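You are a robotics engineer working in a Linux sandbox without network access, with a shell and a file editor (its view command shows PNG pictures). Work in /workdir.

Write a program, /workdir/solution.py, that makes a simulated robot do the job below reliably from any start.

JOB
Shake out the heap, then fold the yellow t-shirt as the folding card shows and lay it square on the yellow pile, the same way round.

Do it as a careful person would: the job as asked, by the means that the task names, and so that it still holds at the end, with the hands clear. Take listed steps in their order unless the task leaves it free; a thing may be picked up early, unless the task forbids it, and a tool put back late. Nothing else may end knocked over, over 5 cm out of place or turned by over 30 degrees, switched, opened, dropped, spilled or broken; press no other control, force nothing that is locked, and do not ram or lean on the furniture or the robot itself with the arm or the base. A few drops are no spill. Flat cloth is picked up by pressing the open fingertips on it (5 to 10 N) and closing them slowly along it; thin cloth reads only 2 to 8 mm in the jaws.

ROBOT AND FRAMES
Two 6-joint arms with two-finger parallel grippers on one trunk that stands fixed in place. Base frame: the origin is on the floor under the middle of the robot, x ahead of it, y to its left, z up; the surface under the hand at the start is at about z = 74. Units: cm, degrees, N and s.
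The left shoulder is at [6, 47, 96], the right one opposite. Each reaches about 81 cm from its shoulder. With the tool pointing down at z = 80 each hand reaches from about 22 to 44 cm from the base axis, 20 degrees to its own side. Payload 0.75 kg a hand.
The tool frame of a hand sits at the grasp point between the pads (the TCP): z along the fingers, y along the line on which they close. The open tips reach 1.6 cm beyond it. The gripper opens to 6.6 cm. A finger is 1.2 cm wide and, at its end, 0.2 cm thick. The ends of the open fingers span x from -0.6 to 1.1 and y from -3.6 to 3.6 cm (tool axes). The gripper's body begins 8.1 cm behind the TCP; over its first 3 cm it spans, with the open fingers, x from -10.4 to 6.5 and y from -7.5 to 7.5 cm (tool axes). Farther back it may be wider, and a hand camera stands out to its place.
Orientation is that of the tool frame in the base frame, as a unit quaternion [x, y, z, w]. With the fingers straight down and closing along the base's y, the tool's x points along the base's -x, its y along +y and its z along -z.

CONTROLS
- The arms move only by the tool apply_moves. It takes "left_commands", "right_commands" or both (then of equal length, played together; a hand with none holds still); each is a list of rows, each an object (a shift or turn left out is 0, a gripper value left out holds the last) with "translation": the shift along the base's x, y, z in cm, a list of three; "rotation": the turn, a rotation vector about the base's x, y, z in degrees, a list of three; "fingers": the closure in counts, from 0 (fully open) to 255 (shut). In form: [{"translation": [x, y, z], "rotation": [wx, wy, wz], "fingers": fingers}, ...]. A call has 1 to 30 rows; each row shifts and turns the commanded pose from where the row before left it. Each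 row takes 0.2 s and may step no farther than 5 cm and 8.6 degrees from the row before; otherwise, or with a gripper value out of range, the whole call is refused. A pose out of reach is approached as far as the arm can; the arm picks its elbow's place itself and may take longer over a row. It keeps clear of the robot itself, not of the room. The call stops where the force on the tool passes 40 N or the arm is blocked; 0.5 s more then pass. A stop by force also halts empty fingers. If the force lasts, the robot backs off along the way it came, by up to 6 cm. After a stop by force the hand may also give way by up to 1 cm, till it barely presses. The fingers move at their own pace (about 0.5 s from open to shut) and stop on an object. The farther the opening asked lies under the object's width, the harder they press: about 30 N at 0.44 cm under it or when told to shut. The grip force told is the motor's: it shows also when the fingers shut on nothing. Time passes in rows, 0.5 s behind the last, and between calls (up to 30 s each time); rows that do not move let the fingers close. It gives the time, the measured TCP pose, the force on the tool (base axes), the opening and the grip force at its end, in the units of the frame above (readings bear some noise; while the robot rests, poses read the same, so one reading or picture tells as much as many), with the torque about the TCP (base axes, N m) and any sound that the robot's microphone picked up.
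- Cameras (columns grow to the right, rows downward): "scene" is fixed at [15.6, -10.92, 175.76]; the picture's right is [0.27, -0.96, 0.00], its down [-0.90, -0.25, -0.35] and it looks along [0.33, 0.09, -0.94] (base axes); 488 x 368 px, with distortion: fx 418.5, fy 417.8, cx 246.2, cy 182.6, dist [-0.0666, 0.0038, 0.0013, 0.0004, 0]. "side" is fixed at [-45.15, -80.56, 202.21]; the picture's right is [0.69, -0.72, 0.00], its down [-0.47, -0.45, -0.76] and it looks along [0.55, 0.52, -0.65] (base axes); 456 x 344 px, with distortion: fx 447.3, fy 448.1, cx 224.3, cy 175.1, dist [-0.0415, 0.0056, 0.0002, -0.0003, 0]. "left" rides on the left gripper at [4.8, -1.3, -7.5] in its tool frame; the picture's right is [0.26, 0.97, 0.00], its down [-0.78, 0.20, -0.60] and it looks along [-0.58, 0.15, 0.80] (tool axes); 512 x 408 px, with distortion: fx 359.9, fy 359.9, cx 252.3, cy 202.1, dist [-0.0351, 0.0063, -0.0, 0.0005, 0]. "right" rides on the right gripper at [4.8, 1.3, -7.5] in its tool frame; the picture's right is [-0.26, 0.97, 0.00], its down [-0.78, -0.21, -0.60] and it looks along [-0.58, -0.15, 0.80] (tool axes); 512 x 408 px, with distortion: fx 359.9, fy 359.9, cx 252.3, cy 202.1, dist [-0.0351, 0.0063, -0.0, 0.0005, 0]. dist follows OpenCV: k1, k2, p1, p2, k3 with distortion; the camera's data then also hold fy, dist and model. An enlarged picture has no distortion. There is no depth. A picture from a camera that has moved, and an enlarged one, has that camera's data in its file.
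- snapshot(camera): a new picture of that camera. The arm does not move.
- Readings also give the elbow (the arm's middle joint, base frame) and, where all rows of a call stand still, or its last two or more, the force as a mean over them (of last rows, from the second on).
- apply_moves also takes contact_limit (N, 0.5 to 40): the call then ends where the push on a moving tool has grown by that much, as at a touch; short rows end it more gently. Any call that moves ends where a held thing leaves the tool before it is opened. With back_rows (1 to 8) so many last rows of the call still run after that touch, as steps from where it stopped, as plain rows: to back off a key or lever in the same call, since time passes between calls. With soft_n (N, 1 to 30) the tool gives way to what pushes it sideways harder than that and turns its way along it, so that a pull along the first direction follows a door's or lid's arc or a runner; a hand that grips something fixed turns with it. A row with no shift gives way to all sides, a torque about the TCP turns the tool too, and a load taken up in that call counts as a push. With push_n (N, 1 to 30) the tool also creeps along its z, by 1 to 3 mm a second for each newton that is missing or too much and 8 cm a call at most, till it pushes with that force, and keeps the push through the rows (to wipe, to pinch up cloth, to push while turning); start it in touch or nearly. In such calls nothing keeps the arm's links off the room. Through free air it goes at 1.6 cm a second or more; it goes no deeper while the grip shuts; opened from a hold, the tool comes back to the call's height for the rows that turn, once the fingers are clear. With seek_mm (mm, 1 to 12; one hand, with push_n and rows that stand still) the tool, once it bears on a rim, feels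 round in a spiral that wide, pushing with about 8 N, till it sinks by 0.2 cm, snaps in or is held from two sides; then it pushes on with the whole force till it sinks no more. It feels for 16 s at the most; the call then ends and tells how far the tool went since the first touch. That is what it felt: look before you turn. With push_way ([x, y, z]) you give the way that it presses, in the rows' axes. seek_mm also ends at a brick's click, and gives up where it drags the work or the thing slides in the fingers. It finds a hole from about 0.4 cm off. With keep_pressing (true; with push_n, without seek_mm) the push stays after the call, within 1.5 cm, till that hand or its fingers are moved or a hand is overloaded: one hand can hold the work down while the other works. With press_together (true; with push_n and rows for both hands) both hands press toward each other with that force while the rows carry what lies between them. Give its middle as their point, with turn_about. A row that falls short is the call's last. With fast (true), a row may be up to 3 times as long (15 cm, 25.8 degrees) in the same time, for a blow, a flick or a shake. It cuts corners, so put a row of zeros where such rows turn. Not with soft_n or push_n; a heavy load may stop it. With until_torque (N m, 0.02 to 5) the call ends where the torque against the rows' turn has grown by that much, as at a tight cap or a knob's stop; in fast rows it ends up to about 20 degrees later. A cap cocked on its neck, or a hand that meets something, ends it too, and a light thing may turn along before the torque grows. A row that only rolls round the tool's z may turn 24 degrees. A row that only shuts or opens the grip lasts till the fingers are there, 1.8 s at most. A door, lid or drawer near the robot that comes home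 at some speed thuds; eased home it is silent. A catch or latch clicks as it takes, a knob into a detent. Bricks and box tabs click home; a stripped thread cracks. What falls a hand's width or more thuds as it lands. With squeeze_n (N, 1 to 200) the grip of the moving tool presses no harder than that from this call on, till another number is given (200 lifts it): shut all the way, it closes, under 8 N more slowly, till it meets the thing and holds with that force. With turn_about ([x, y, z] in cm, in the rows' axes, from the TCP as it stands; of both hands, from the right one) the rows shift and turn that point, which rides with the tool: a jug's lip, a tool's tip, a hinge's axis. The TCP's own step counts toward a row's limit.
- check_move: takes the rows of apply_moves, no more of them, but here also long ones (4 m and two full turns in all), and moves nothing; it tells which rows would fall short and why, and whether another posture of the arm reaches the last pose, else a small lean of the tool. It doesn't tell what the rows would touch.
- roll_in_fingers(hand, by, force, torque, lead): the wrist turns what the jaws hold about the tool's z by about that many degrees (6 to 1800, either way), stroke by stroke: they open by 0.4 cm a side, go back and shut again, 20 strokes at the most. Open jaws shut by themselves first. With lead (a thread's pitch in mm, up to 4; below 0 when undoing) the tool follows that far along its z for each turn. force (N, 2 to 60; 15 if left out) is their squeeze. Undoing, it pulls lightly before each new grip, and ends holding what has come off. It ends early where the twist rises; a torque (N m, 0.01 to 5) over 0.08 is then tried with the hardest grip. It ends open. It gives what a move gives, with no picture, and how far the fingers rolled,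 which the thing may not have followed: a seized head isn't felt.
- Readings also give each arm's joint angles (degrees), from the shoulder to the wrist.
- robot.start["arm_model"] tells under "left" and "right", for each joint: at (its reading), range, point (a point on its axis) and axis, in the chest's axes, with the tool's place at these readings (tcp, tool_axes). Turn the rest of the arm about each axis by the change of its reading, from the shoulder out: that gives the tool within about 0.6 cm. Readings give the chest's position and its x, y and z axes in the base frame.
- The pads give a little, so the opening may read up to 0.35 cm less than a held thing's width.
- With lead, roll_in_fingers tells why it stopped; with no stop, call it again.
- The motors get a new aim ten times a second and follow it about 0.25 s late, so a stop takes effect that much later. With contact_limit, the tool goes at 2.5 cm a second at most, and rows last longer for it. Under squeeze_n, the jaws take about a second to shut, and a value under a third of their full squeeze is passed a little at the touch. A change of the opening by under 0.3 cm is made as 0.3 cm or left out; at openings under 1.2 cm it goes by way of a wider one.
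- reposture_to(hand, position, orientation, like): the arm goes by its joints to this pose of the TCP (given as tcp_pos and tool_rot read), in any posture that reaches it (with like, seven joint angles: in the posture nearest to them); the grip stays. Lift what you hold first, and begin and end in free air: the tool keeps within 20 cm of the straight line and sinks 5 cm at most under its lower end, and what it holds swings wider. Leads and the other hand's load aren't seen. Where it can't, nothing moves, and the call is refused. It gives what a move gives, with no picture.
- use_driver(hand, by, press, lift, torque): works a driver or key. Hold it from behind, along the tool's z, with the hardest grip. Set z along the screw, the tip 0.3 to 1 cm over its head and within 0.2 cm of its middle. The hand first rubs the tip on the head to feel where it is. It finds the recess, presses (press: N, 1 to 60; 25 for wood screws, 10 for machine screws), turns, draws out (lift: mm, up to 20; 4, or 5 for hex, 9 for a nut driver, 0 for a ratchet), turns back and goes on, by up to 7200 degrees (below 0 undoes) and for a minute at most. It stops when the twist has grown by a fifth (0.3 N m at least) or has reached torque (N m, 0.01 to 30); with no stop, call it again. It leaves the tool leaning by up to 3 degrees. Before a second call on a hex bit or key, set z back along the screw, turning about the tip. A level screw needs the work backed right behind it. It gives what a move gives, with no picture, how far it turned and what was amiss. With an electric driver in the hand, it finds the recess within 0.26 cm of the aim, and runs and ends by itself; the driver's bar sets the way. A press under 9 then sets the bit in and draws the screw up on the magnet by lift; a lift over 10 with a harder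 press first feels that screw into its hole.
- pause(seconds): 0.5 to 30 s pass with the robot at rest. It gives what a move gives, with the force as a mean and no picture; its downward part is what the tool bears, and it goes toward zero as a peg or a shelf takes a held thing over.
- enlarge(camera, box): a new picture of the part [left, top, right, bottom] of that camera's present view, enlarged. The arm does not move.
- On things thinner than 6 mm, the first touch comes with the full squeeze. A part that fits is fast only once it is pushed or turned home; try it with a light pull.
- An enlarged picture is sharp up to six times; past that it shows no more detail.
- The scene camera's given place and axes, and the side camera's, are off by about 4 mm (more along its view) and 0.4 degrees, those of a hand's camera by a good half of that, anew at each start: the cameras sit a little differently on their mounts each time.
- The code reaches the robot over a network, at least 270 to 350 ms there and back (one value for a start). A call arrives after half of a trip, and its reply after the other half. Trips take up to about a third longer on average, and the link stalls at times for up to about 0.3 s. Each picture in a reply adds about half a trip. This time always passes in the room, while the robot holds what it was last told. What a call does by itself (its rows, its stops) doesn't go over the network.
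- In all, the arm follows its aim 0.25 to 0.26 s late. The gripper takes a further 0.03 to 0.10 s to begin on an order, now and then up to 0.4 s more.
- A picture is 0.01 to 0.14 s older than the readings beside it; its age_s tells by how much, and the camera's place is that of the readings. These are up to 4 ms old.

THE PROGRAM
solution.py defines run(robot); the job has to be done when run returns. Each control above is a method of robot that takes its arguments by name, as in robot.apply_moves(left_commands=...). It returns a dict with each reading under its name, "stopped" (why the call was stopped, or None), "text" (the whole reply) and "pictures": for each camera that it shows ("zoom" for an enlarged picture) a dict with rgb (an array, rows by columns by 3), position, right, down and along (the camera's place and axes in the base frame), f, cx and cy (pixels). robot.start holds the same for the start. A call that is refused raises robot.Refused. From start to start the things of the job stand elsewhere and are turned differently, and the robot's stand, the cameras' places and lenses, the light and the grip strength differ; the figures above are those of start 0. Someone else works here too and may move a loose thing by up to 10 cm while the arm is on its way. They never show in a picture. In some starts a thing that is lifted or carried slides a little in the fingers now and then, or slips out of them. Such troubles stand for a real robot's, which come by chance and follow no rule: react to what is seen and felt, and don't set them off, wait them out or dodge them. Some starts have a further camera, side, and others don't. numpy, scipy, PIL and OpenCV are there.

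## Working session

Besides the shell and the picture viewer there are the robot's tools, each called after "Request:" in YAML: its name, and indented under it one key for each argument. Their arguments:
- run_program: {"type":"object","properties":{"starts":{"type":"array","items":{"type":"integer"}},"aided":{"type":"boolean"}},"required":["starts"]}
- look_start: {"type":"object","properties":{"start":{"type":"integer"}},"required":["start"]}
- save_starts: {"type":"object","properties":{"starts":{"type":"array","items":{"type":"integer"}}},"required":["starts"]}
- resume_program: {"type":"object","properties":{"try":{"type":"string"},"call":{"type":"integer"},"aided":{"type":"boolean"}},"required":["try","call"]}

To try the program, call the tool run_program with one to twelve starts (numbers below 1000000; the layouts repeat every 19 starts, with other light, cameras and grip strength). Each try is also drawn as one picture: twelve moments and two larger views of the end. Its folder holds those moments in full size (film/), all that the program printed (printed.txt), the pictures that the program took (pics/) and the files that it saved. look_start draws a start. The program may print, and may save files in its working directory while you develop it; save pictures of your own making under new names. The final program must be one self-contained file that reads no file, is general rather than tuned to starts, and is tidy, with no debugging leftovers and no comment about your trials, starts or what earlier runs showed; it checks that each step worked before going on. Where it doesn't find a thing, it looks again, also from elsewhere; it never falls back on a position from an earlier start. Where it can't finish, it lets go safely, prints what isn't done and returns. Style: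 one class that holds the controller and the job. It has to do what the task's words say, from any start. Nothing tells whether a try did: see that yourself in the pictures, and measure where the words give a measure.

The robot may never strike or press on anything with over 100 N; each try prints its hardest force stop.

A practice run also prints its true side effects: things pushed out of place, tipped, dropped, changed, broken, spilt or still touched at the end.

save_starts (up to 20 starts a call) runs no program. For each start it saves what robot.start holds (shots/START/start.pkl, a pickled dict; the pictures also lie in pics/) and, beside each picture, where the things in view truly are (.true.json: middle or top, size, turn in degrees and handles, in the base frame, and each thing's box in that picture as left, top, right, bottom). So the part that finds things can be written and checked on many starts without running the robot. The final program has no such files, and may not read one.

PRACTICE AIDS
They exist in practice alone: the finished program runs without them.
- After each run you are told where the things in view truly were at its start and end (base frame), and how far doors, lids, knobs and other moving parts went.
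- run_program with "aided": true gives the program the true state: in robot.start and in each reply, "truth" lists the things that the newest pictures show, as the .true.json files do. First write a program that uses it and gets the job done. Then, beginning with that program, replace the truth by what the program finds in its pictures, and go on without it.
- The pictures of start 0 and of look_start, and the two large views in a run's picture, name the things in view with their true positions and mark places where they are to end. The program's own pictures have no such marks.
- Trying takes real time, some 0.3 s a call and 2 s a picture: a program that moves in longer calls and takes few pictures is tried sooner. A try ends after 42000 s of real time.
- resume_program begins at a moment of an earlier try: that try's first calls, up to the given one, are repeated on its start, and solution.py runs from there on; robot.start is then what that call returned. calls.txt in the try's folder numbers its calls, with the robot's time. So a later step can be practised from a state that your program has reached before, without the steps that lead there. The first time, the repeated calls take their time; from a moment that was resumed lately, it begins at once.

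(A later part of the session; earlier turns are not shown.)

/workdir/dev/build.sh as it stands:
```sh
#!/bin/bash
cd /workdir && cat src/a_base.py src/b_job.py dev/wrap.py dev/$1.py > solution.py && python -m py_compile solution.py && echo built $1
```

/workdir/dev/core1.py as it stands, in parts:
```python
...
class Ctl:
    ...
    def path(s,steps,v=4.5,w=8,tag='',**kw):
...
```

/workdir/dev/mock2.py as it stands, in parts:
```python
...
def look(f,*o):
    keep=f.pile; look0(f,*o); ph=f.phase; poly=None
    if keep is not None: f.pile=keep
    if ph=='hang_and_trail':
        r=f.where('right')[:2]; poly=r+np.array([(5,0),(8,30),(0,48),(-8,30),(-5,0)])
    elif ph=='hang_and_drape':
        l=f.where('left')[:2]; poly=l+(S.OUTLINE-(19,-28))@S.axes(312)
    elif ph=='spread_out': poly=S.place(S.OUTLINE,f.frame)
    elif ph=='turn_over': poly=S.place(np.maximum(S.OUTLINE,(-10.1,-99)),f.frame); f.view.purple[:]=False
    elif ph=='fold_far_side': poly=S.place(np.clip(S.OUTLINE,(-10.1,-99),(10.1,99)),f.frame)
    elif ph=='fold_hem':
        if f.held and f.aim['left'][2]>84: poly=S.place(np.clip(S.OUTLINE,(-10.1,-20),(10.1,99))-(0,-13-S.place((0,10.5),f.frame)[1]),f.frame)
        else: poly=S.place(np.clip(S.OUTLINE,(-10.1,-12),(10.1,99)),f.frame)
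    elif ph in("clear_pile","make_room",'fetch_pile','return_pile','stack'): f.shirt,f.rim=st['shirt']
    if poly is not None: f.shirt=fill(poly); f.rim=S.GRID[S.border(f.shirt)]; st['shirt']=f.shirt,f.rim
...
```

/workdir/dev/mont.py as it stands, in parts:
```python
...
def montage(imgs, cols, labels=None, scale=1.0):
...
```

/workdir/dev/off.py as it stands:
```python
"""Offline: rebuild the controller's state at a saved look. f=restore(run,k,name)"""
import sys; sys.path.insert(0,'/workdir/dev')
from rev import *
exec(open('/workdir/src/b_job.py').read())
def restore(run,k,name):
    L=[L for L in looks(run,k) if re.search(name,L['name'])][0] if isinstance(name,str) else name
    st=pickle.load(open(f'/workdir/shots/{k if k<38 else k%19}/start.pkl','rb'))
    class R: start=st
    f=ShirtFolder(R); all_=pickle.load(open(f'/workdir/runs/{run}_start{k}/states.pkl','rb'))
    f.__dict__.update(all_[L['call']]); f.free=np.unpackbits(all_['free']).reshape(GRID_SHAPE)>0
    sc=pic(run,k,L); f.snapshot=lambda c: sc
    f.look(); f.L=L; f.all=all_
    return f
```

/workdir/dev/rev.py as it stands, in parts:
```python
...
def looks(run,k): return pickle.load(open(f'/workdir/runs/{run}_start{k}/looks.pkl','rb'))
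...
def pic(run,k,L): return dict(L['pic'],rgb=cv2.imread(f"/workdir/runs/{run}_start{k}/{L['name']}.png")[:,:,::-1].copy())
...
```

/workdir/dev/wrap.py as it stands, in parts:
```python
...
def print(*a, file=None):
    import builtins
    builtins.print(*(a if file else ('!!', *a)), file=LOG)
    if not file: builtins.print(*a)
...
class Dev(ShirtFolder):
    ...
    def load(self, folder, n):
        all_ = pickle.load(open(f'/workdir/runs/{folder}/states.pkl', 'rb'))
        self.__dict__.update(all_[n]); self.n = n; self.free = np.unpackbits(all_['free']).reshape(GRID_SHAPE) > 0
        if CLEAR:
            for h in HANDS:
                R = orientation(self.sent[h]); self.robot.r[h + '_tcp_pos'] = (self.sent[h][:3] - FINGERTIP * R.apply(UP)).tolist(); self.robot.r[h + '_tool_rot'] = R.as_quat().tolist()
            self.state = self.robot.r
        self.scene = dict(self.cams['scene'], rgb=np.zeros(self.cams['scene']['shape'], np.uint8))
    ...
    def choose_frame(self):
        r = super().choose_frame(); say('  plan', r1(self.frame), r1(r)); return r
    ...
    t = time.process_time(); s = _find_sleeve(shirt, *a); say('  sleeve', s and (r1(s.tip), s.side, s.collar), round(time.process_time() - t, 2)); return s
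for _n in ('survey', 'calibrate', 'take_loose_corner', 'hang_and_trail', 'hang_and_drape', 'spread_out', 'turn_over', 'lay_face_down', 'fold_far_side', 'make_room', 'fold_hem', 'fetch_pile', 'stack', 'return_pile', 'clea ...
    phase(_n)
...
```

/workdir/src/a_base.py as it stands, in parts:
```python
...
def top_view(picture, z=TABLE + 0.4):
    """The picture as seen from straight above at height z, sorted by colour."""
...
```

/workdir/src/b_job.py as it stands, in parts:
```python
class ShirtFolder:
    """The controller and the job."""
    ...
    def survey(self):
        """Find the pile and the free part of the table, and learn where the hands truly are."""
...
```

```bash
cd /workdir; sed -i "s/for _n in ('survey', 'calibrate', /for _n in ('survey', 'calibrate', 'shake_out', 'take_side', /" dev/wrap.py; sed -i "s/elif ph=='spread_out':/elif ph in('spread_out','shake_out'):/" dev/mock2.py; dev/build.sh v3; (timeout 280 python dev/mock2.py 5 > tmp/m5.txt 2>&1 &  timeout 280 python dev/mock2.py 0 > tmp/m0.txt 2>&1; wait); for k in 0 5; do grep "^==\|!!\|##\|side shift\|plan" tmp/mock/start$k/log.txt | head -36 | cut -c1-90 | awk '{printf "%s | ", substr($0,1,46)}'; echo; done; cat tmp/sum.py | cut -c1-250
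python - <<'E'
import sys; sys.path.insert(0,'/workdir/dev')
from off import *
import json
for k in (7,43,41):
    st=pickle.load(open(f'/workdir/shots/{k%19}/start.pkl','rb'))
    fs=sorted(glob.glob(f'runs/042_start{k}/pics/*_side.png'))[1]; fc=sorted(glob.glob(f'runs/042_start{k}/pics/*_scene.png'))[1]
    P={c:dict(json.load(open(p[:-4]+'.json')),rgb=cv2.imread(p)[:,:,::-1].copy()) for c,p in (('side',fs),('scene',fc))}
    class R: start=st
    f=ShirtFolder(R); f.snapshot=lambda c: P[c]; f.park=f.calibrate=lambda *a: None
    f.survey(); print(k,f.edge,f.right_limit,f.side_shift,f.choose_frame(),f.frame)
E
```

```text
built v3
== survey call 0 wall 0 t 0.0 |   side shift None right -49.2 | == calibrate call 2 wall 0 t 2.1 | ## attempt 0 | == shake_out call 104 wall 3 t 95.5 | == take_side call 104 wall 3 t 95.5 | == take_loose_corner call 104 wall 3 t 95.5 | == hang_and_trail call 107 wall 4 t 100.7 | == hang_and_drape call 113 wall 4 t 117.8 | == spread_out call 123 wall 5 t 139.6 |   plan [38.5, -29.0, -90.0] [4.0, 65.0] | == make_room call 133 wall 5 t 163.6 | == lay_face_down call 133 wall 5 t 163.6 | == turn_over call 133 wall 5 t 163.6 |   plan [38.5, -29.0, -90.0] [4.0, 65.0] | == turn_over call 145 wall 6 t 191.6 |   plan [38.5, -29.0, -90.0] [4.0, 65.0] | == fold_far_side call 158 wall 7 t 219.6 | == fold_hem call 167 wall 8 t 236.8 | == fetch_pile call 177 wall 9 t 255.7 | == stack call 181 wall 9 t 262.8 | !! EXPECT the shirt does not lie square on the | !! A step went wrong: the shirt does not lie s | ## attempt 1 | == clear_pile call 206 wall 10 t 300.7 | == lay_aside call 210 wall 11 t 307.8 | == return_pile call 214 wall 11 t 316.9 | == shake_out call 218 wall 11 t 325.4 | == take_side call 218 wall 11 t 325.4 | == take_loose_corner call 218 wall 11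 t 325.4 | == hang_and_trail call 221 wall 12 t 330.6 | == hang_and_drape call 227 wall 12 t 347.7 | == spread_out call 237 wall 13 t 369.5 |   plan [38.5, -29.0, -90.0] [4.0, 65.0] | == make_room call 247 wall 14 t 393.5 | == lay_face_down call 247 wall 14 t 393.5 | 
== survey call 0 wall 0 t 0.0 |   side shift None right -36.400000000000006 | == calibrate call 2 wall 0 t 2.1 | ## attempt 0 | == shake_out call 104 wall 3 t 95.7 | == take_side call 104 wall 3 t 95.7 | == take_loose_corner call 104 wall 3 t 95.7 | == hang_and_trail call 107 wall 4 t 101.1 | == hang_and_drape call 113 wall 4 t 117.6 | == spread_out call 123 wall 5 t 140.0 |   plan [39.9, -21.9, -90.0] [11.1, 69.0] | == make_room call 133 wall 6 t 164.0 | == lay_face_down call 133 wall 6 t 164.0 | == turn_over call 133 wall 6 t 164.0 |   plan [39.9, -21.9, -90.0] [11.1, 69.0] | == turn_over call 145 wall 6 t 192.0 |   plan [39.9, -21.9, -90.0] [11.1, 69.0] | == fold_far_side call 158 wall 7 t 220.0 | == fold_hem call 167 wall 8 t 237.0 | == fetch_pile call 177 wall 9 t 256.5 | == stack call 185 wall 9 t 274.5 | !! EXPECT the shirt does not lie square on the | !! A step went wrong: the shirt does not lie s | ## attempt 1 | == clear_pile call 211 wall 11 t 313.7 | == lay_aside call 215 wall 11 t 320.8 | == return_pile call 219 wall 11 t 329.9 | == shake_out call 223 wall 12 t 341.6 | == take_side call 223 wall 12 t 341.6 | == take_loose_corner call 223 wall 12 t 341.6 | == hang_and_trail call 226 wall 12 t 347.0 | == hang_and_drape call 232 wall 13 t 363.5 | == spread_out call 242 wall 13 t 385.9 |   plan [39.9, -21.9, -90.0] [11.1, 69.0] | == make_room call 252 wall 14 t 409.9 | == lay_face_down call 252 wall 14 t 409.9 | 
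import sys,re,glob
run=sys.argv[1]
short={'take_loose_corner':'L','hang_and_trail':'T','hang_and_drape':'D','spread_out':'S','turn_over':'F','fold_far_side':'far','fold_hem':'hem','stack':'stack','clear_pile':'clear','lay_aside':'aside'}
for k in sorted(int(p.split('start')[-1]) for p in glob.glob(f'/workdir/runs/{run}_start*')):
    out=[]
    for l in open(f'/workdir/runs/{run}_start{k}/log.txt'):
        w=l.split()
        if l.startswith('==') and w[1] in short: out.append(short[w[1]])
        elif l.startswith('  ready'): out[-1]+='+' if w[1]=='True' else '-'
        elif l.startswith('  widths'): out.append('('+re.search(r'\[(.*?)\]',l).group(1).replace(' ','')+')')
        elif l.startswith('  push'): out.append('p')
        elif l.startswith('!! A step'): out.append('!!'+l.split(':')[1].strip()+'\n     ')
        elif l.startswith('## DONE'): out.append(l.strip()+'\n     ')
        elif l.startswith('!!') and 'EXPECT' not in l: out.append(l.strip())
    print(k,f'[{k%19}]',' '.join(out))
7 30.0 -34.0 [-0.74579248 -0.95272698  0.        ] (np.float64(13.5), np.float64(82.2)) [ 42.3 -19.5 -90. ]
43 24.75 -41.2 [-0.44463867 -0.9565753   0.        ] (np.float64(9.799999999999997), np.float64(69.4)) [ 39.08 -23.2  -90.  ]
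41 25.75 -44.2 [ 0.52122635 -0.6750724   0.        ] (np.float64(4.6368677365461775), np.float64(68.0)) [ 38.5        -28.36313226 -90.        ]
```

Request:
run_program:
  starts: [57,58,59,62,63,64,66,67,68,71,72,83]
  aided: true

```text
start 57: the program ran to its end; ended at 411 s after 187 calls; force stops 0; side effects: club tee is still touched; picture: runs/043_start57/film.png
truly, at the start (base frame, cm): yellow t-shirt middle [40.8, -9.1, 77.5], its own corners (two of the hem, then the upper outer ends) [[42.4, -15.5, 74.1], [38.4, -9.7, 74.1], [43.3, 1.2, 74.1], [45.0, -7.3, 74.1]], the middle of its top edge [43.2, -7.9, 81.6], 17% lying open; folded yellow t-shirt middle [40.5, 24.6, 77.1], turned -85.0 degrees; folded yellow t-shirt middle [41.7, 25.4, 75.0], turned -88.0 degrees; folding card middle [73.0, 14.4, 88.5], turned -95.0 degrees; malachite box middle [33.5, -52.6, 75.7], turned -96.0 degrees; azurite box middle [42.7, -52.6, 75.7], turned -83.0 degrees
truly, at the end (base frame, cm): yellow t-shirt middle [38.1, -17.0, 77.0], its own corners (two of the hem, then the upper outer ends) [[36.0, 3.7, 74.1], [39.0, -16.8, 74.2], [42.3, -42.3, 88.7], [39.1, 3.3, 74.3]], the middle of its top edge [44.9, -23.1, 74.2], 34% lying open; azurite box middle [42.7, -52.6, 75.7], turned -83.0 degrees; malachite box middle [33.5, -52.6, 75.7], turned -96.0 degrees; folded yellow t-shirt middle [40.4, 24.0, 77.1], turned -84.0 degrees; folded yellow t-shirt middle [41.8, 24.4, 75.0], turned -87.0 degrees; pyrite box middle [42.7, -62.8, 75.7], turned -93.0 degrees; amethyst box middle [33.5, -62.8, 75.7], turned -85.0 degrees; label feeder middle [58.6, -58.0, 77.7], turned -90.0 degrees; folding card middle [73.0, 14.4, 88.5], turned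 -95.0 degrees; brown carton left top flap middle [51.0, -78.5, 74.8], turned to 0.0 degrees (shut 90.0, open 0.0)
truly, parts that move: brown carton left top flap turns from 90 (shut) to 0 (open) degrees: 0 at the start, 0 to 0 on the way, 0 at the end

start 58: the program ran to its end; ended at 429 s after 210 calls; force stops 0; side effects: club pile was pushed out of place; club tee is still touched; picture: runs/043_start58/film.png
truly, at the start (base frame, cm): yellow t-shirt middle [46.6, -0.7, 77.5], its own corners (two of the hem, then the upper outer ends) [[51.2, -5.3, 74.1], [44.9, -2.4, 74.1], [43.4, 9.5, 74.1], [49.2, 3.1, 74.1]], the middle of its top edge [48.0, 1.6, 81.6], 17% lying open; folded yellow t-shirt middle [46.7, 21.5, 77.1], turned -80.0 degrees; folded yellow t-shirt middle [47.8, 22.8, 75.0], turned -83.0 degrees
truly, at the end (base frame, cm): yellow t-shirt middle [30.3, -11.2, 75.7], its own corners (two of the hem, then the upper outer ends) [[31.3, 7.4, 77.2], [35.6, -11.9, 74.1], [29.9, -23.2, 75.0], [30.9, 8.1, 77.6]], the middle of its top edge [32.4, -11.4, 74.6], 24% lying open; folded yellow t-shirt middle [35.8, 23.5, 77.1], turned -86.0 degrees; folded yellow t-shirt middle [37.1, 23.2, 75.0], turned -89.0 degrees
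truly, parts that move: brown carton left bottom flap turns from 90 (shut) to 0 (open) degrees: 0 at the start, 0 to 0 on the way, 0 at the end; brown carton left wall turns from 90 (shut) to 0 (open) degrees: 2 at the start, 2 to 2 on the way, 2 at the end; brown carton left top flap turns from 90 (shut) to 0 (open) degrees: 0 at the start, 0 to 0 on the way, 0 at the end; brown carton back bottom flap turns from 90 (shut) to 0 (open) degrees: 0 at the start, 0 to 0 on the way, 0 at the end

start 59: the program ran to its end; ended at 457 s after 238 calls; force stops 0; side effects: club tee is still touched; picture: runs/043_start59/film.png
truly, at the start (base frame, cm): yellow t-shirt middle [42.2, -2.9, 77.5], its own corners (two of the hem, then the upper outer ends) [[42.4, -9.4, 74.1], [39.8, -3.0, 74.1], [46.9, 6.6, 74.1], [46.7, -2.0, 74.1]], the middle of its top edge [44.8, -2.2, 81.6], 17% lying open; folded yellow t-shirt middle [51.1, 27.2, 77.1], turned -73.0 degrees; malachite box middle [33.5, -52.6, 75.7], turned -96.0 degrees; azurite box middle [42.7, -52.6, 75.7], turned -83.0 degrees; folded yellow t-shirt middle [52.0, 28.5, 75.0], turned -75.0 degrees
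truly, at the end (base frame, cm): yellow t-shirt middle [39.5, -8.4, 85.6], its own corners (two of the hem, then the upper outer ends) [[41.1, -6.4, 98.5], [39.8, -12.8, 102.8], [44.8, -11.8, 74.1], [38.7, 2.0, 75.2]], the middle of its top edge [43.5, -4.1, 74.7], 16% lying open; folded yellow t-shirt middle [51.1, 27.2, 77.1], turned -73.0 degrees; folded yellow t-shirt middle [52.0, 28.5, 75.0], turned -75.0 degrees; folding card middle [80.8, 4.2, 88.5], turned -105.0 degrees
truly, parts that move: brown carton left bottom flap turns from 90 (shut) to 0 (open) degrees: 0 at the start, 0 to 0 on the way, 0 at the end; brown carton left wall turns from 90 (shut) to 0 (open) degrees: 2 at the start, 2 to 2 on the way, 2 at the end; brown carton back bottom flap turns from 90 (shut) to 0 (open) degrees: 0 at the start, 0 to 0 on the way, 0 at the end; brown carton left top flap turns from 90 (shut) to 0 (open) degrees: 0 at the start, 0 to 0 on the way, 0 at the end
A step went wrong: the shirt is not to be seen.
A step went wrong: the shirt is not to be seen.
A step went wrong: the shirt is not to be seen.
A step went wrong: the shirt is not to be seen.
A step went wrong: the shirt is not to be seen.
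A step went wrong: the shirt is not to be seen.

start 62: the program ran to its end; ended at 441 s after 200 calls; force stops 0; side effects: club tee is still touched; picture: runs/043_start62/film.png
truly, at the start (base frame, cm): yellow t-shirt middle [41.0, 1.0, 77.5], its own corners (two of the hem, then the upper outer ends) [[45.1, -4.0, 74.1], [39.1, -0.5, 74.1], [38.9, 11.5, 74.1], [44.0, 4.5, 74.1]], the middle of its top edge [42.6, 3.2, 81.6], 17% lying open; folded yellow t-shirt middle [46.2, 42.4, 77.1], turned -90.0 degrees; malachite box middle [33.5, -42.6, 75.7], turned -96.0 degrees; azurite box middle [42.7, -42.6, 75.7], turned -83.0 degrees; folded yellow t-shirt middle [47.1, 42.8, 75.0], turned -92.0 degrees
truly, at the end (base frame, cm): yellow t-shirt middle [48.5, -24.4, 76.0], its own corners (two of the hem, then the upper outer ends) [[22.3, -21.3, 80.5], [41.8, -23.1, 74.2], [69.3, -17.9, 75.6], [48.9, -33.5, 74.1]], the middle of its top edge [66.2, -28.4, 75.5], 34% lying open; malachite box middle [33.5, -42.6, 75.7], turned -96.0 degrees; azurite box middle [42.7, -42.6, 75.7], turned -83.0 degrees; amethyst box middle [33.5, -52.8, 75.7], turned -85.0 degrees; folded yellow t-shirt middle [45.7, 42.5, 75.0], turned -96.0 degrees; folded yellow t-shirt middle [45.7, 43.3, 77.1], turned -96.0 degrees; pyrite box middle [42.7, -52.8, 75.7], turned -93.0 degrees
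truly, parts that move: brown carton left wall turns from 90 (shut) to 0 (open) degrees: 2 at the start, 2 to 2 on the way, 2 at the end; brown carton left top flap turns from 90 (shut) to 0 (open) degrees: 0 at the start, 0 to 0 on the way, 0 at the end

start 63: the program ran to its end; ended at 396 s after 179 calls; force stops 0; side effects: club tee is still touched; picture: runs/043_start63/film.png
truly, at the start (base frame, cm): yellow t-shirt middle [47.6, -6.5, 77.5], its own corners (two of the hem, then the upper outer ends) [[52.3, -11.0, 74.1], [45.9, -8.2, 74.1], [44.4, 3.7, 74.1], [50.2, -2.7, 74.1]], the middle of its top edge [49.0, -4.1, 81.6], 17% lying open; folded yellow t-shirt middle [43.3, 25.6, 77.1], turned -87.0 degrees; folded yellow t-shirt middle [44.2, 26.2, 75.0], turned -90.0 degrees; malachite box middle [33.5, -52.6, 75.7], turned -96.0 degrees; azurite box middle [42.7, -52.6, 75.7], turned -83.0 degrees
truly, at the end (base frame, cm): yellow t-shirt middle [46.4, -15.9, 111.2], its own corners (two of the hem, then the upper outer ends) [[49.4, -14.8, 97.3], [49.3, 8.9, 120.0], [43.4, -1.3, 91.5], [46.1, -41.0, 122.1]], the middle of its top edge [45.6, -28.4, 99.5], 17% lying open
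truly, parts that move: brown carton left bottom flap turns from 90 (shut) to 0 (open) degrees: 0 at the start, 0 to 0 on the way, 0 at the end; brown carton front bottom flap turns from 90 (shut) to 0 (open) degrees: 0 at the start, 0 to 0 on the way, 0 at the end; brown carton left wall turns from 90 (shut) to 0 (open) degrees: 2 at the start, 2 to 2 on the way, 2 at the end; brown carton left top flap turns from 90 (shut) to 0 (open) degrees: 0 at the start, 0 to 0 on the way, 0 at the end
A step went wrong: the fingers did not catch the cloth.

start 64: the program ran to its end; ended at 374 s after 178 calls; force stops 0; side effects: none; picture: runs/043_start64/film.png
truly, at the start (base frame, cm): yellow t-shirt middle [44.1, 7.4, 77.5], its own corners (two of the hem, then the upper outer ends) [[46.2, 1.2, 74.1], [41.8, 6.6, 74.1], [45.7, 17.9, 74.1], [48.1, 9.6, 74.1]], the middle of its top edge [46.3, 8.8, 81.6], 17% lying open; folded yellow t-shirt middle [52.7, 39.7, 77.1], turned -100.0 degrees; folded yellow t-shirt middle [53.7, 39.2, 75.0], turned -102.0 degrees; malachite box middle [38.5, -37.6, 75.7], turned -96.0 degrees; azurite box middle [47.7, -37.6, 75.7], turned -83.0 degrees
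truly, at the end (base frame, cm): yellow t-shirt middle [50.8, 40.3, 79.6], its own corners (two of the hem, then the upper outer ends) [[62.2, 39.4, 78.9], [57.8, 25.4, 78.9], [50.6, 40.5, 79.5], [49.2, 36.9, 79.8]], the middle of its top edge [60.5, 35.1, 79.0], 27% lying open; brown carton left bottom flap middle [40.0, -63.5, 74.8], turned to 0.0 degrees (shut 90.0, open 0.0); brown carton front bottom flap middle [39.6, -67.0, 74.2], turned to 0.0 degrees (shut 90.0, open 0.0); brown carton back bottom flap middle [39.6, -81.0, 75.1], turned to 0.0 degrees (shut 90.0, open 0.0); amethyst box middle [38.5, -47.8, 75.7], turned -85.0 degrees; brown carton left wall middle [48.0, -63.5, 74.8], turned to 2.0 degrees (shut 90.0, open 0.0); brown carton middle [48.0, -67.0, 74.2], turned -90.0 degrees; brown carton back wall middle [48.0, -81.0, 75.1], turned to 178.0 degrees (shut 90.0, open 0.0); pyrite box middle [47.7, -47.8, 75.7], turned -93.0 degrees; malachite box middle [38.5, -37.6, 75.7], turned -96.0 degrees
truly, parts that move: brown carton left bottom flap turns from 90 (shut) to 0 (open) degrees: 0 at the start, 0 to 0 on the way, 0 at the end; brown carton front bottom flap turns from 90 (shut) to 0 (open) degrees: 0 at the start, 0 to 0 on the way, 0 at the end; brown carton back bottom flap turns from 90 (shut) to 0 (open) degrees: 0 at the start, 0 to 0 on the way, 0 at the end; brown carton left wall turns from 90 (shut) to 0 (open) degrees: 2 at the start, 2 to 2 on the way, 2 at the end; brown carton left top flap turns from 90 (shut) to 0 (open) degrees: 0 at the start, 0 to 0 on the way, 0 at the end; brown carton front top flap turns from 90 (shut) to 0 (open) degrees: 0 at the start, 0 to 0 on the way, 0 at the end; brown carton back wall turns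 from 90 (shut) to 0 (open) degrees: 178 at the start, 178 to 178 on the way, 178 at the end

start 66: the program ran to its end; ended at 394 s after 168 calls; force stops 0; side effects: club tee is still touched; picture: runs/043_start66/film.png
truly, at the start (base frame, cm): yellow t-shirt middle [48.5, -10.9, 77.5], its own corners (two of the hem, then the upper outer ends) [[50.7, -17.1, 74.1], [46.2, -11.8, 74.1], [50.0, -0.4, 74.1], [52.5, -8.7, 74.1]], the middle of its top edge [50.7, -9.4, 81.6], 17% lying open; folded yellow t-shirt middle [50.2, 18.7, 77.1], turned -83.0 degrees; folded yellow t-shirt middle [51.4, 19.7, 75.0], turned -86.0 degrees; malachite box middle [38.5, -57.6, 75.7], turned -96.0 degrees; azurite box middle [47.7, -57.6, 75.7], turned -83.0 degrees
truly, at the end (base frame, cm): yellow t-shirt middle [40.1, -11.5, 110.6], its own corners (two of the hem, then the upper outer ends) [[35.0, -16.4, 83.8], [41.9, -17.4, 101.1], [44.5, -15.2, 140.1], [43.0, -7.6, 89.3]], the middle of its top edge [45.5, -19.0, 115.0], 10% lying open
truly, parts that move: brown carton left wall turns from 90 (shut) to 0 (open) degrees: 2 at the start, 2 to 2 on the way, 2 at the end; brown carton left top flap turns from 90 (shut) to 0 (open) degrees: 0 at the start, 0 to 0 on the way, 0 at the end; brown carton front top flap turns from 90 (shut) to 0 (open) degrees: 0 at the start, 0 to 0 on the way, 0 at the end
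A step went wrong: the shirt did not come to lie open.
A step went wrong: the shirt did not come to lie open.

start 67: the program ran to its end; ended at 469 s after 203 calls; force stops 0; side effects: club pile was pushed out of place; club tee is still touched; picture: runs/043_start67/film.png
truly, at the start (base frame, cm): yellow t-shirt middle [38.4, -1.9, 77.5], its own corners (two of the hem, then the upper outer ends) [[41.9, -7.4, 74.1], [36.3, -3.2, 74.1], [37.5, 8.7, 74.1], [41.8, 1.2, 74.1]], the middle of its top edge [40.3, 0.1, 81.6], 17% lying open; folded yellow t-shirt middle [46.0, 30.7, 77.1], turned -66.0 degrees; folded yellow t-shirt middle [46.7, 31.5, 75.0], turned -68.0 degrees; azurite box middle [37.7, -47.6, 75.7], turned -83.0 degrees; malachite box middle [28.5, -47.6, 75.7], turned -96.0 degrees; folding card middle [77.6, 14.0, 88.5], turned -84.0 degrees; label feeder middle [53.6, -53.0, 77.7], turned -90.0 degrees
truly, at the end (base frame, cm): yellow t-shirt middle [38.8, -2.7, 75.4], its own corners (two of the hem, then the upper outer ends) [[33.2, -10.7, 75.4], [44.7, -10.2, 76.4], [37.7, -5.9, 76.3], [44.0, -6.1, 74.5]], the middle of its top edge [39.3, -14.6, 74.2], 26% lying open; folded yellow t-shirt middle [39.2, 21.1, 77.1], turned -88.0 degrees; folded yellow t-shirt middle [41.0, 21.4, 75.0], turned -92.0 degrees; malachite box middle [28.5, -47.6, 75.7], turned -96.0 degrees; azurite box middle [37.7, -47.6, 75.7], turned -83.0 degrees; folding card middle [77.6, 14.0, 88.5], turned -84.0 degrees; label feeder middle [53.6, -53.0, 77.7], turned -90.0 degrees
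truly, parts that move: brown carton left bottom flap turns from 90 (shut) to 0 (open) degrees: 0 at the start, 0 to 0 on the way, 0 at the end; brown carton front bottom flap turns from 90 (shut) to 0 (open) degrees: 0 at the start, 0 to 0 on the way, 0 at the end; brown carton left wall turns from 90 (shut) to 0 (open) degrees: 2 at the start, 2 to 2 on the way, 2 at the end; brown carton back bottom flap turns from 90 (shut) to 0 (open) degrees: 0 at the start, 0 to 0 on the way, 0 at the end; brown carton left top flap turns from 90 (shut) to 0 (open) degrees: 0 at the start, 0 to 0 on the way, 0 at the end; brown carton front top flap turns from 90 (shut) to 0 (open) degrees: 0 at the start, 0 to 0 on the way, 0 at the end; brown carton back wall turns from 90 (shut) to 0 (open) degrees: 178 at the start, 178 to 178 on the way, 178 at the end
A step went wrong: the shirt stays rumpled.

start 68: the program ran to its end; ended at 436 s after 190 calls; force stops 0; side effects: club tee is still touched; picture: runs/043_start68/film.png
truly, at the start (base frame, cm): yellow t-shirt middle [46.3, -10.3, 77.5], its own corners (two of the hem, then the upper outer ends) [[48.3, -16.5, 74.1], [44.0, -11.0, 74.1], [48.2, 0.2, 74.1], [50.4, -8.1, 74.1]], the middle of its top edge [48.6, -8.8, 81.6], 17% lying open; folded yellow t-shirt middle [44.8, 21.5, 77.1], turned -81.0 degrees; folded yellow t-shirt middle [46.0, 22.7, 75.0], turned -84.0 degrees; malachite box middle [33.5, -62.6, 75.7], turned -96.0 degrees; azurite box middle [42.7, -62.6, 75.7], turned -83.0 degrees; folding card middle [76.3, 7.4, 88.5], turned -70.0 degrees
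truly, at the end (base frame, cm): yellow t-shirt middle [37.2, -17.4, 74.7], its own corners (two of the hem, then the upper outer ends) [[26.3, 5.3, 75.4], [47.1, 8.6, 75.2], [60.9, -27.1, 74.1], [40.6, -29.4, 74.7]], the middle of its top edge [34.9, -38.5, 74.4], 69% lying open; malachite box middle [33.5, -62.6, 75.7], turned -96.0 degrees; folded yellow t-shirt middle [43.1, 26.5, 77.1], turned -76.0 degrees; azurite box middle [42.7, -62.6, 75.7], turned -83.0 degrees; folded yellow t-shirt middle [44.5, 27.0, 75.0], turned -79.0 degrees; amethyst box middle [33.5, -72.8, 75.7], turned -85.0 degrees; pyrite box middle [42.7, -72.8, 75.7], turned -93.0 degrees; label feeder middle [58.6, -68.0, 77.7], turned -90.0 degrees
truly, parts that move: brown carton left bottom flap turns from 90 (shut) to 0 (open) degrees: 0 at the start, 0 to 0 on the way, 0 at the end; brown carton front bottom flap turns from 90 (shut) to 0 (open) degrees: 0 at the start, 0 to 0 on the way, 0 at the end; brown carton left wall turns from 90 (shut) to 0 (open) degrees: 2 at the start, 2 to 2 on the way, 2 at the end
A step went wrong: the shirt stays rumpled.

start 71: the program ran to its end; ended at 497 s after 217 calls; force stops 0; side effects: club tee is still touched; picture: runs/043_start71/film.png
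truly, at the start (base frame, cm): yellow t-shirt middle [48.4, -2.7, 77.5], its own corners (two of the hem, then the upper outer ends) [[52.3, -7.9, 74.1], [46.4, -4.1, 74.1], [46.8, 7.8, 74.1], [51.5, 0.6, 74.1]], the middle of its top edge [50.1, -0.6, 81.6], 17% lying open; folded yellow t-shirt middle [46.1, 20.3, 77.1], turned -83.0 degrees; folded yellow t-shirt middle [47.3, 21.4, 75.0], turned -85.0 degrees
truly, at the end (base frame, cm): yellow t-shirt middle [44.5, -18.4, 75.0], its own corners (two of the hem, then the upper outer ends) [[54.8, 7.1, 74.5], [29.3, 3.4, 79.5], [45.4, -32.6, 74.9], [68.4, -26.5, 74.1]], the middle of its top edge [42.8, -39.8, 74.9], 75% lying open; malachite box middle [38.5, -57.6, 75.7], turned -96.0 degrees; azurite box middle [47.7, -57.6, 75.7], turned -83.0 degrees; folded yellow t-shirt middle [44.4, 25.7, 77.1], turned -77.0 degrees; folded yellow t-shirt middle [46.0, 25.9, 75.0], turned -81.0 degrees; amethyst box middle [38.5, -67.8, 75.7], turned -85.0 degrees; pyrite box middle [47.7, -67.8, 75.7], turned -93.0 degrees; label feeder middle [63.6, -63.0, 77.7], turned -90.0 degrees
truly, parts that move: brown carton left bottom flap turns from 90 (shut) to 0 (open) degrees: 0 at the start, 0 to 0 on the way, 0 at the end; brown carton front bottom flap turns from 90 (shut) to 0 (open) degrees: 0 at the start, 0 to 0 on the way, 0 at the end; brown carton left wall turns from 90 (shut) to 0 (open) degrees: 2 at the start, 2 to 2 on the way, 2 at the end; brown carton left top flap turns from 90 (shut) to 0 (open) degrees: 0 at the start, 0 to 0 on the way, 0 at the end
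A step went wrong: the shirt stays rumpled.
A step went wrong: the shirt stays rumpled.

start 72: the program ran to its end; ended at 415 s after 191 calls; force stops 0; side effects: club tee is still touched; picture: runs/043_start72/film.png
truly, at the start (base frame, cm): yellow t-shirt middle [42.9, -1.2, 77.5], its own corners (two of the hem, then the upper outer ends) [[46.5, -6.6, 74.1], [40.9, -2.5, 74.1], [41.9, 9.4, 74.1], [46.2, 2.0, 74.1]], the middle of its top edge [44.8, 0.8, 81.6], 17% lying open; folded yellow t-shirt middle [38.8, 27.7, 77.1], turned -84.0 degrees; folded yellow t-shirt middle [40.0, 28.6, 75.0], turned -87.0 degrees; folding card middle [73.7, 22.4, 88.5], turned -95.0 degrees; azurite box middle [37.7, -47.6, 75.7], turned -83.0 degrees; malachite box middle [28.5, -47.6, 75.7], turned -96.0 degrees
truly, at the end (base frame, cm): yellow t-shirt middle [31.2, -12.0, 75.3], its own corners (two of the hem, then the upper outer ends) [[52.6, 3.9, 74.2], [50.6, -30.8, 75.0], [26.7, -37.2, 77.0], [27.8, 11.2, 77.3]], the middle of its top edge [27.9, -11.3, 74.6], 63% lying open; malachite box middle [28.5, -47.6, 75.7], turned -96.0 degrees; azurite box middle [37.7, -47.6, 75.7], turned -83.0 degrees; folded yellow t-shirt middle [38.5, 27.9, 77.1], turned -82.0 degrees; folded yellow t-shirt middle [39.7, 28.2, 75.0], turned -84.0 degrees; amethyst box middle [28.5, -57.8, 75.7], turned -85.0 degrees; pyrite box middle [37.7, -57.8, 75.7], turned -93.0 degrees; label feeder middle [53.6, -53.0, 77.7], turned -90.0 degrees; brown carton left bottom flap middle [30.0, -73.5, 74.8], turned to 0.0 degrees (shut 90.0, open 0.0); brown carton left wall middle [38.0, -73.5, 74.8], turned to 2.0 degrees (shut 90.0, open 0.0);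 brown carton front bottom flap middle [29.6, -77.0, 74.2], turned to 0.0 degrees (shut 90.0, open 0.0); brown carton left top flap middle [46.0, -73.5, 74.8], turned to 0.0 degrees (shut 90.0, open 0.0); brown carton middle [38.0, -77.0, 74.2], turned -90.0 degrees
truly, parts that move: brown carton left bottom flap turns from 90 (shut) to 0 (open) degrees: 0 at the start, 0 to 0 on the way, 0 at the end; brown carton front bottom flap turns from 90 (shut) to 0 (open) degrees: 0 at the start, 0 to 0 on the way, 0 at the end; brown carton left wall turns from 90 (shut) to 0 (open) degrees: 2 at the start, 2 to 2 on the way, 2 at the end; brown carton left top flap turns from 90 (shut) to 0 (open) degrees: 0 at the start, 0 to 0 on the way, 0 at the end; brown carton front top flap turns from 90 (shut) to 0 (open) degrees: 0 at the start, 0 to 0 on the way, 0 at the end

start 83: the program ran to its end; ended at 426 s after 186 calls; force stops 0; side effects: club tee is still touched; picture: runs/043_start83/film.png
truly, at the start (base frame, cm): yellow t-shirt middle [44.1, 7.4, 77.5], its own corners (two of the hem, then the upper outer ends) [[46.2, 1.2, 74.1], [41.8, 6.6, 74.1], [45.7, 17.9, 74.1], [48.1, 9.6, 74.1]], the middle of its top edge [46.3, 8.8, 81.6], 17% lying open; folded yellow t-shirt middle [52.7, 39.7, 77.1], turned -100.0 degrees; folded yellow t-shirt middle [53.7, 39.2, 75.0], turned -102.0 degrees; malachite box middle [38.5, -37.6, 75.7], turned -96.0 degrees; azurite box middle [47.7, -37.6, 75.7], turned -83.0 degrees
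truly, at the end (base frame, cm): yellow t-shirt middle [46.3, -13.3, 121.1], its own corners (two of the hem, then the upper outer ends) [[41.6, -13.0, 133.7], [40.4, -7.5, 117.6], [50.2, -0.5, 101.5], [41.1, -12.4, 115.8]], the middle of its top edge [50.6, -16.1, 106.5], 14% lying open
truly, parts that move: brown carton left bottom flap turns from 90 (shut) to 0 (open) degrees: 0 at the start, 0 to 0 on the way, 0 at the end; brown carton front bottom flap turns from 90 (shut) to 0 (open) degrees: 0 at the start, 0 to 0 on the way, 0 at the end; brown carton back bottom flap turns from 90 (shut) to 0 (open) degrees: 0 at the start, 0 to 0 on the way, 0 at the end; brown carton left wall turns from 90 (shut) to 0 (open) degrees: 2 at the start, 2 to 2 on the way, 2 at the end; brown carton back wall turns from 90 (shut) to 0 (open) degrees: 178 at the start, 178 to 178 on the way, 178 at the end; brown carton left top flap turns from 90 (shut) to 0 (open) degrees: 0 at the start, 0 to 0 on the way, 0 at the end; brown carton front top flap turns from 90 (shut) to 0 (open) degrees: 0 at the start, 0 to 0 on the way, 0 at the end
A step went wrong: the shirt did not come to lie open.
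A step went wrong: a move was stopped (stopped in row 18 (left hand): the held thing left the tool; the commanded pose is now the measured one).
```

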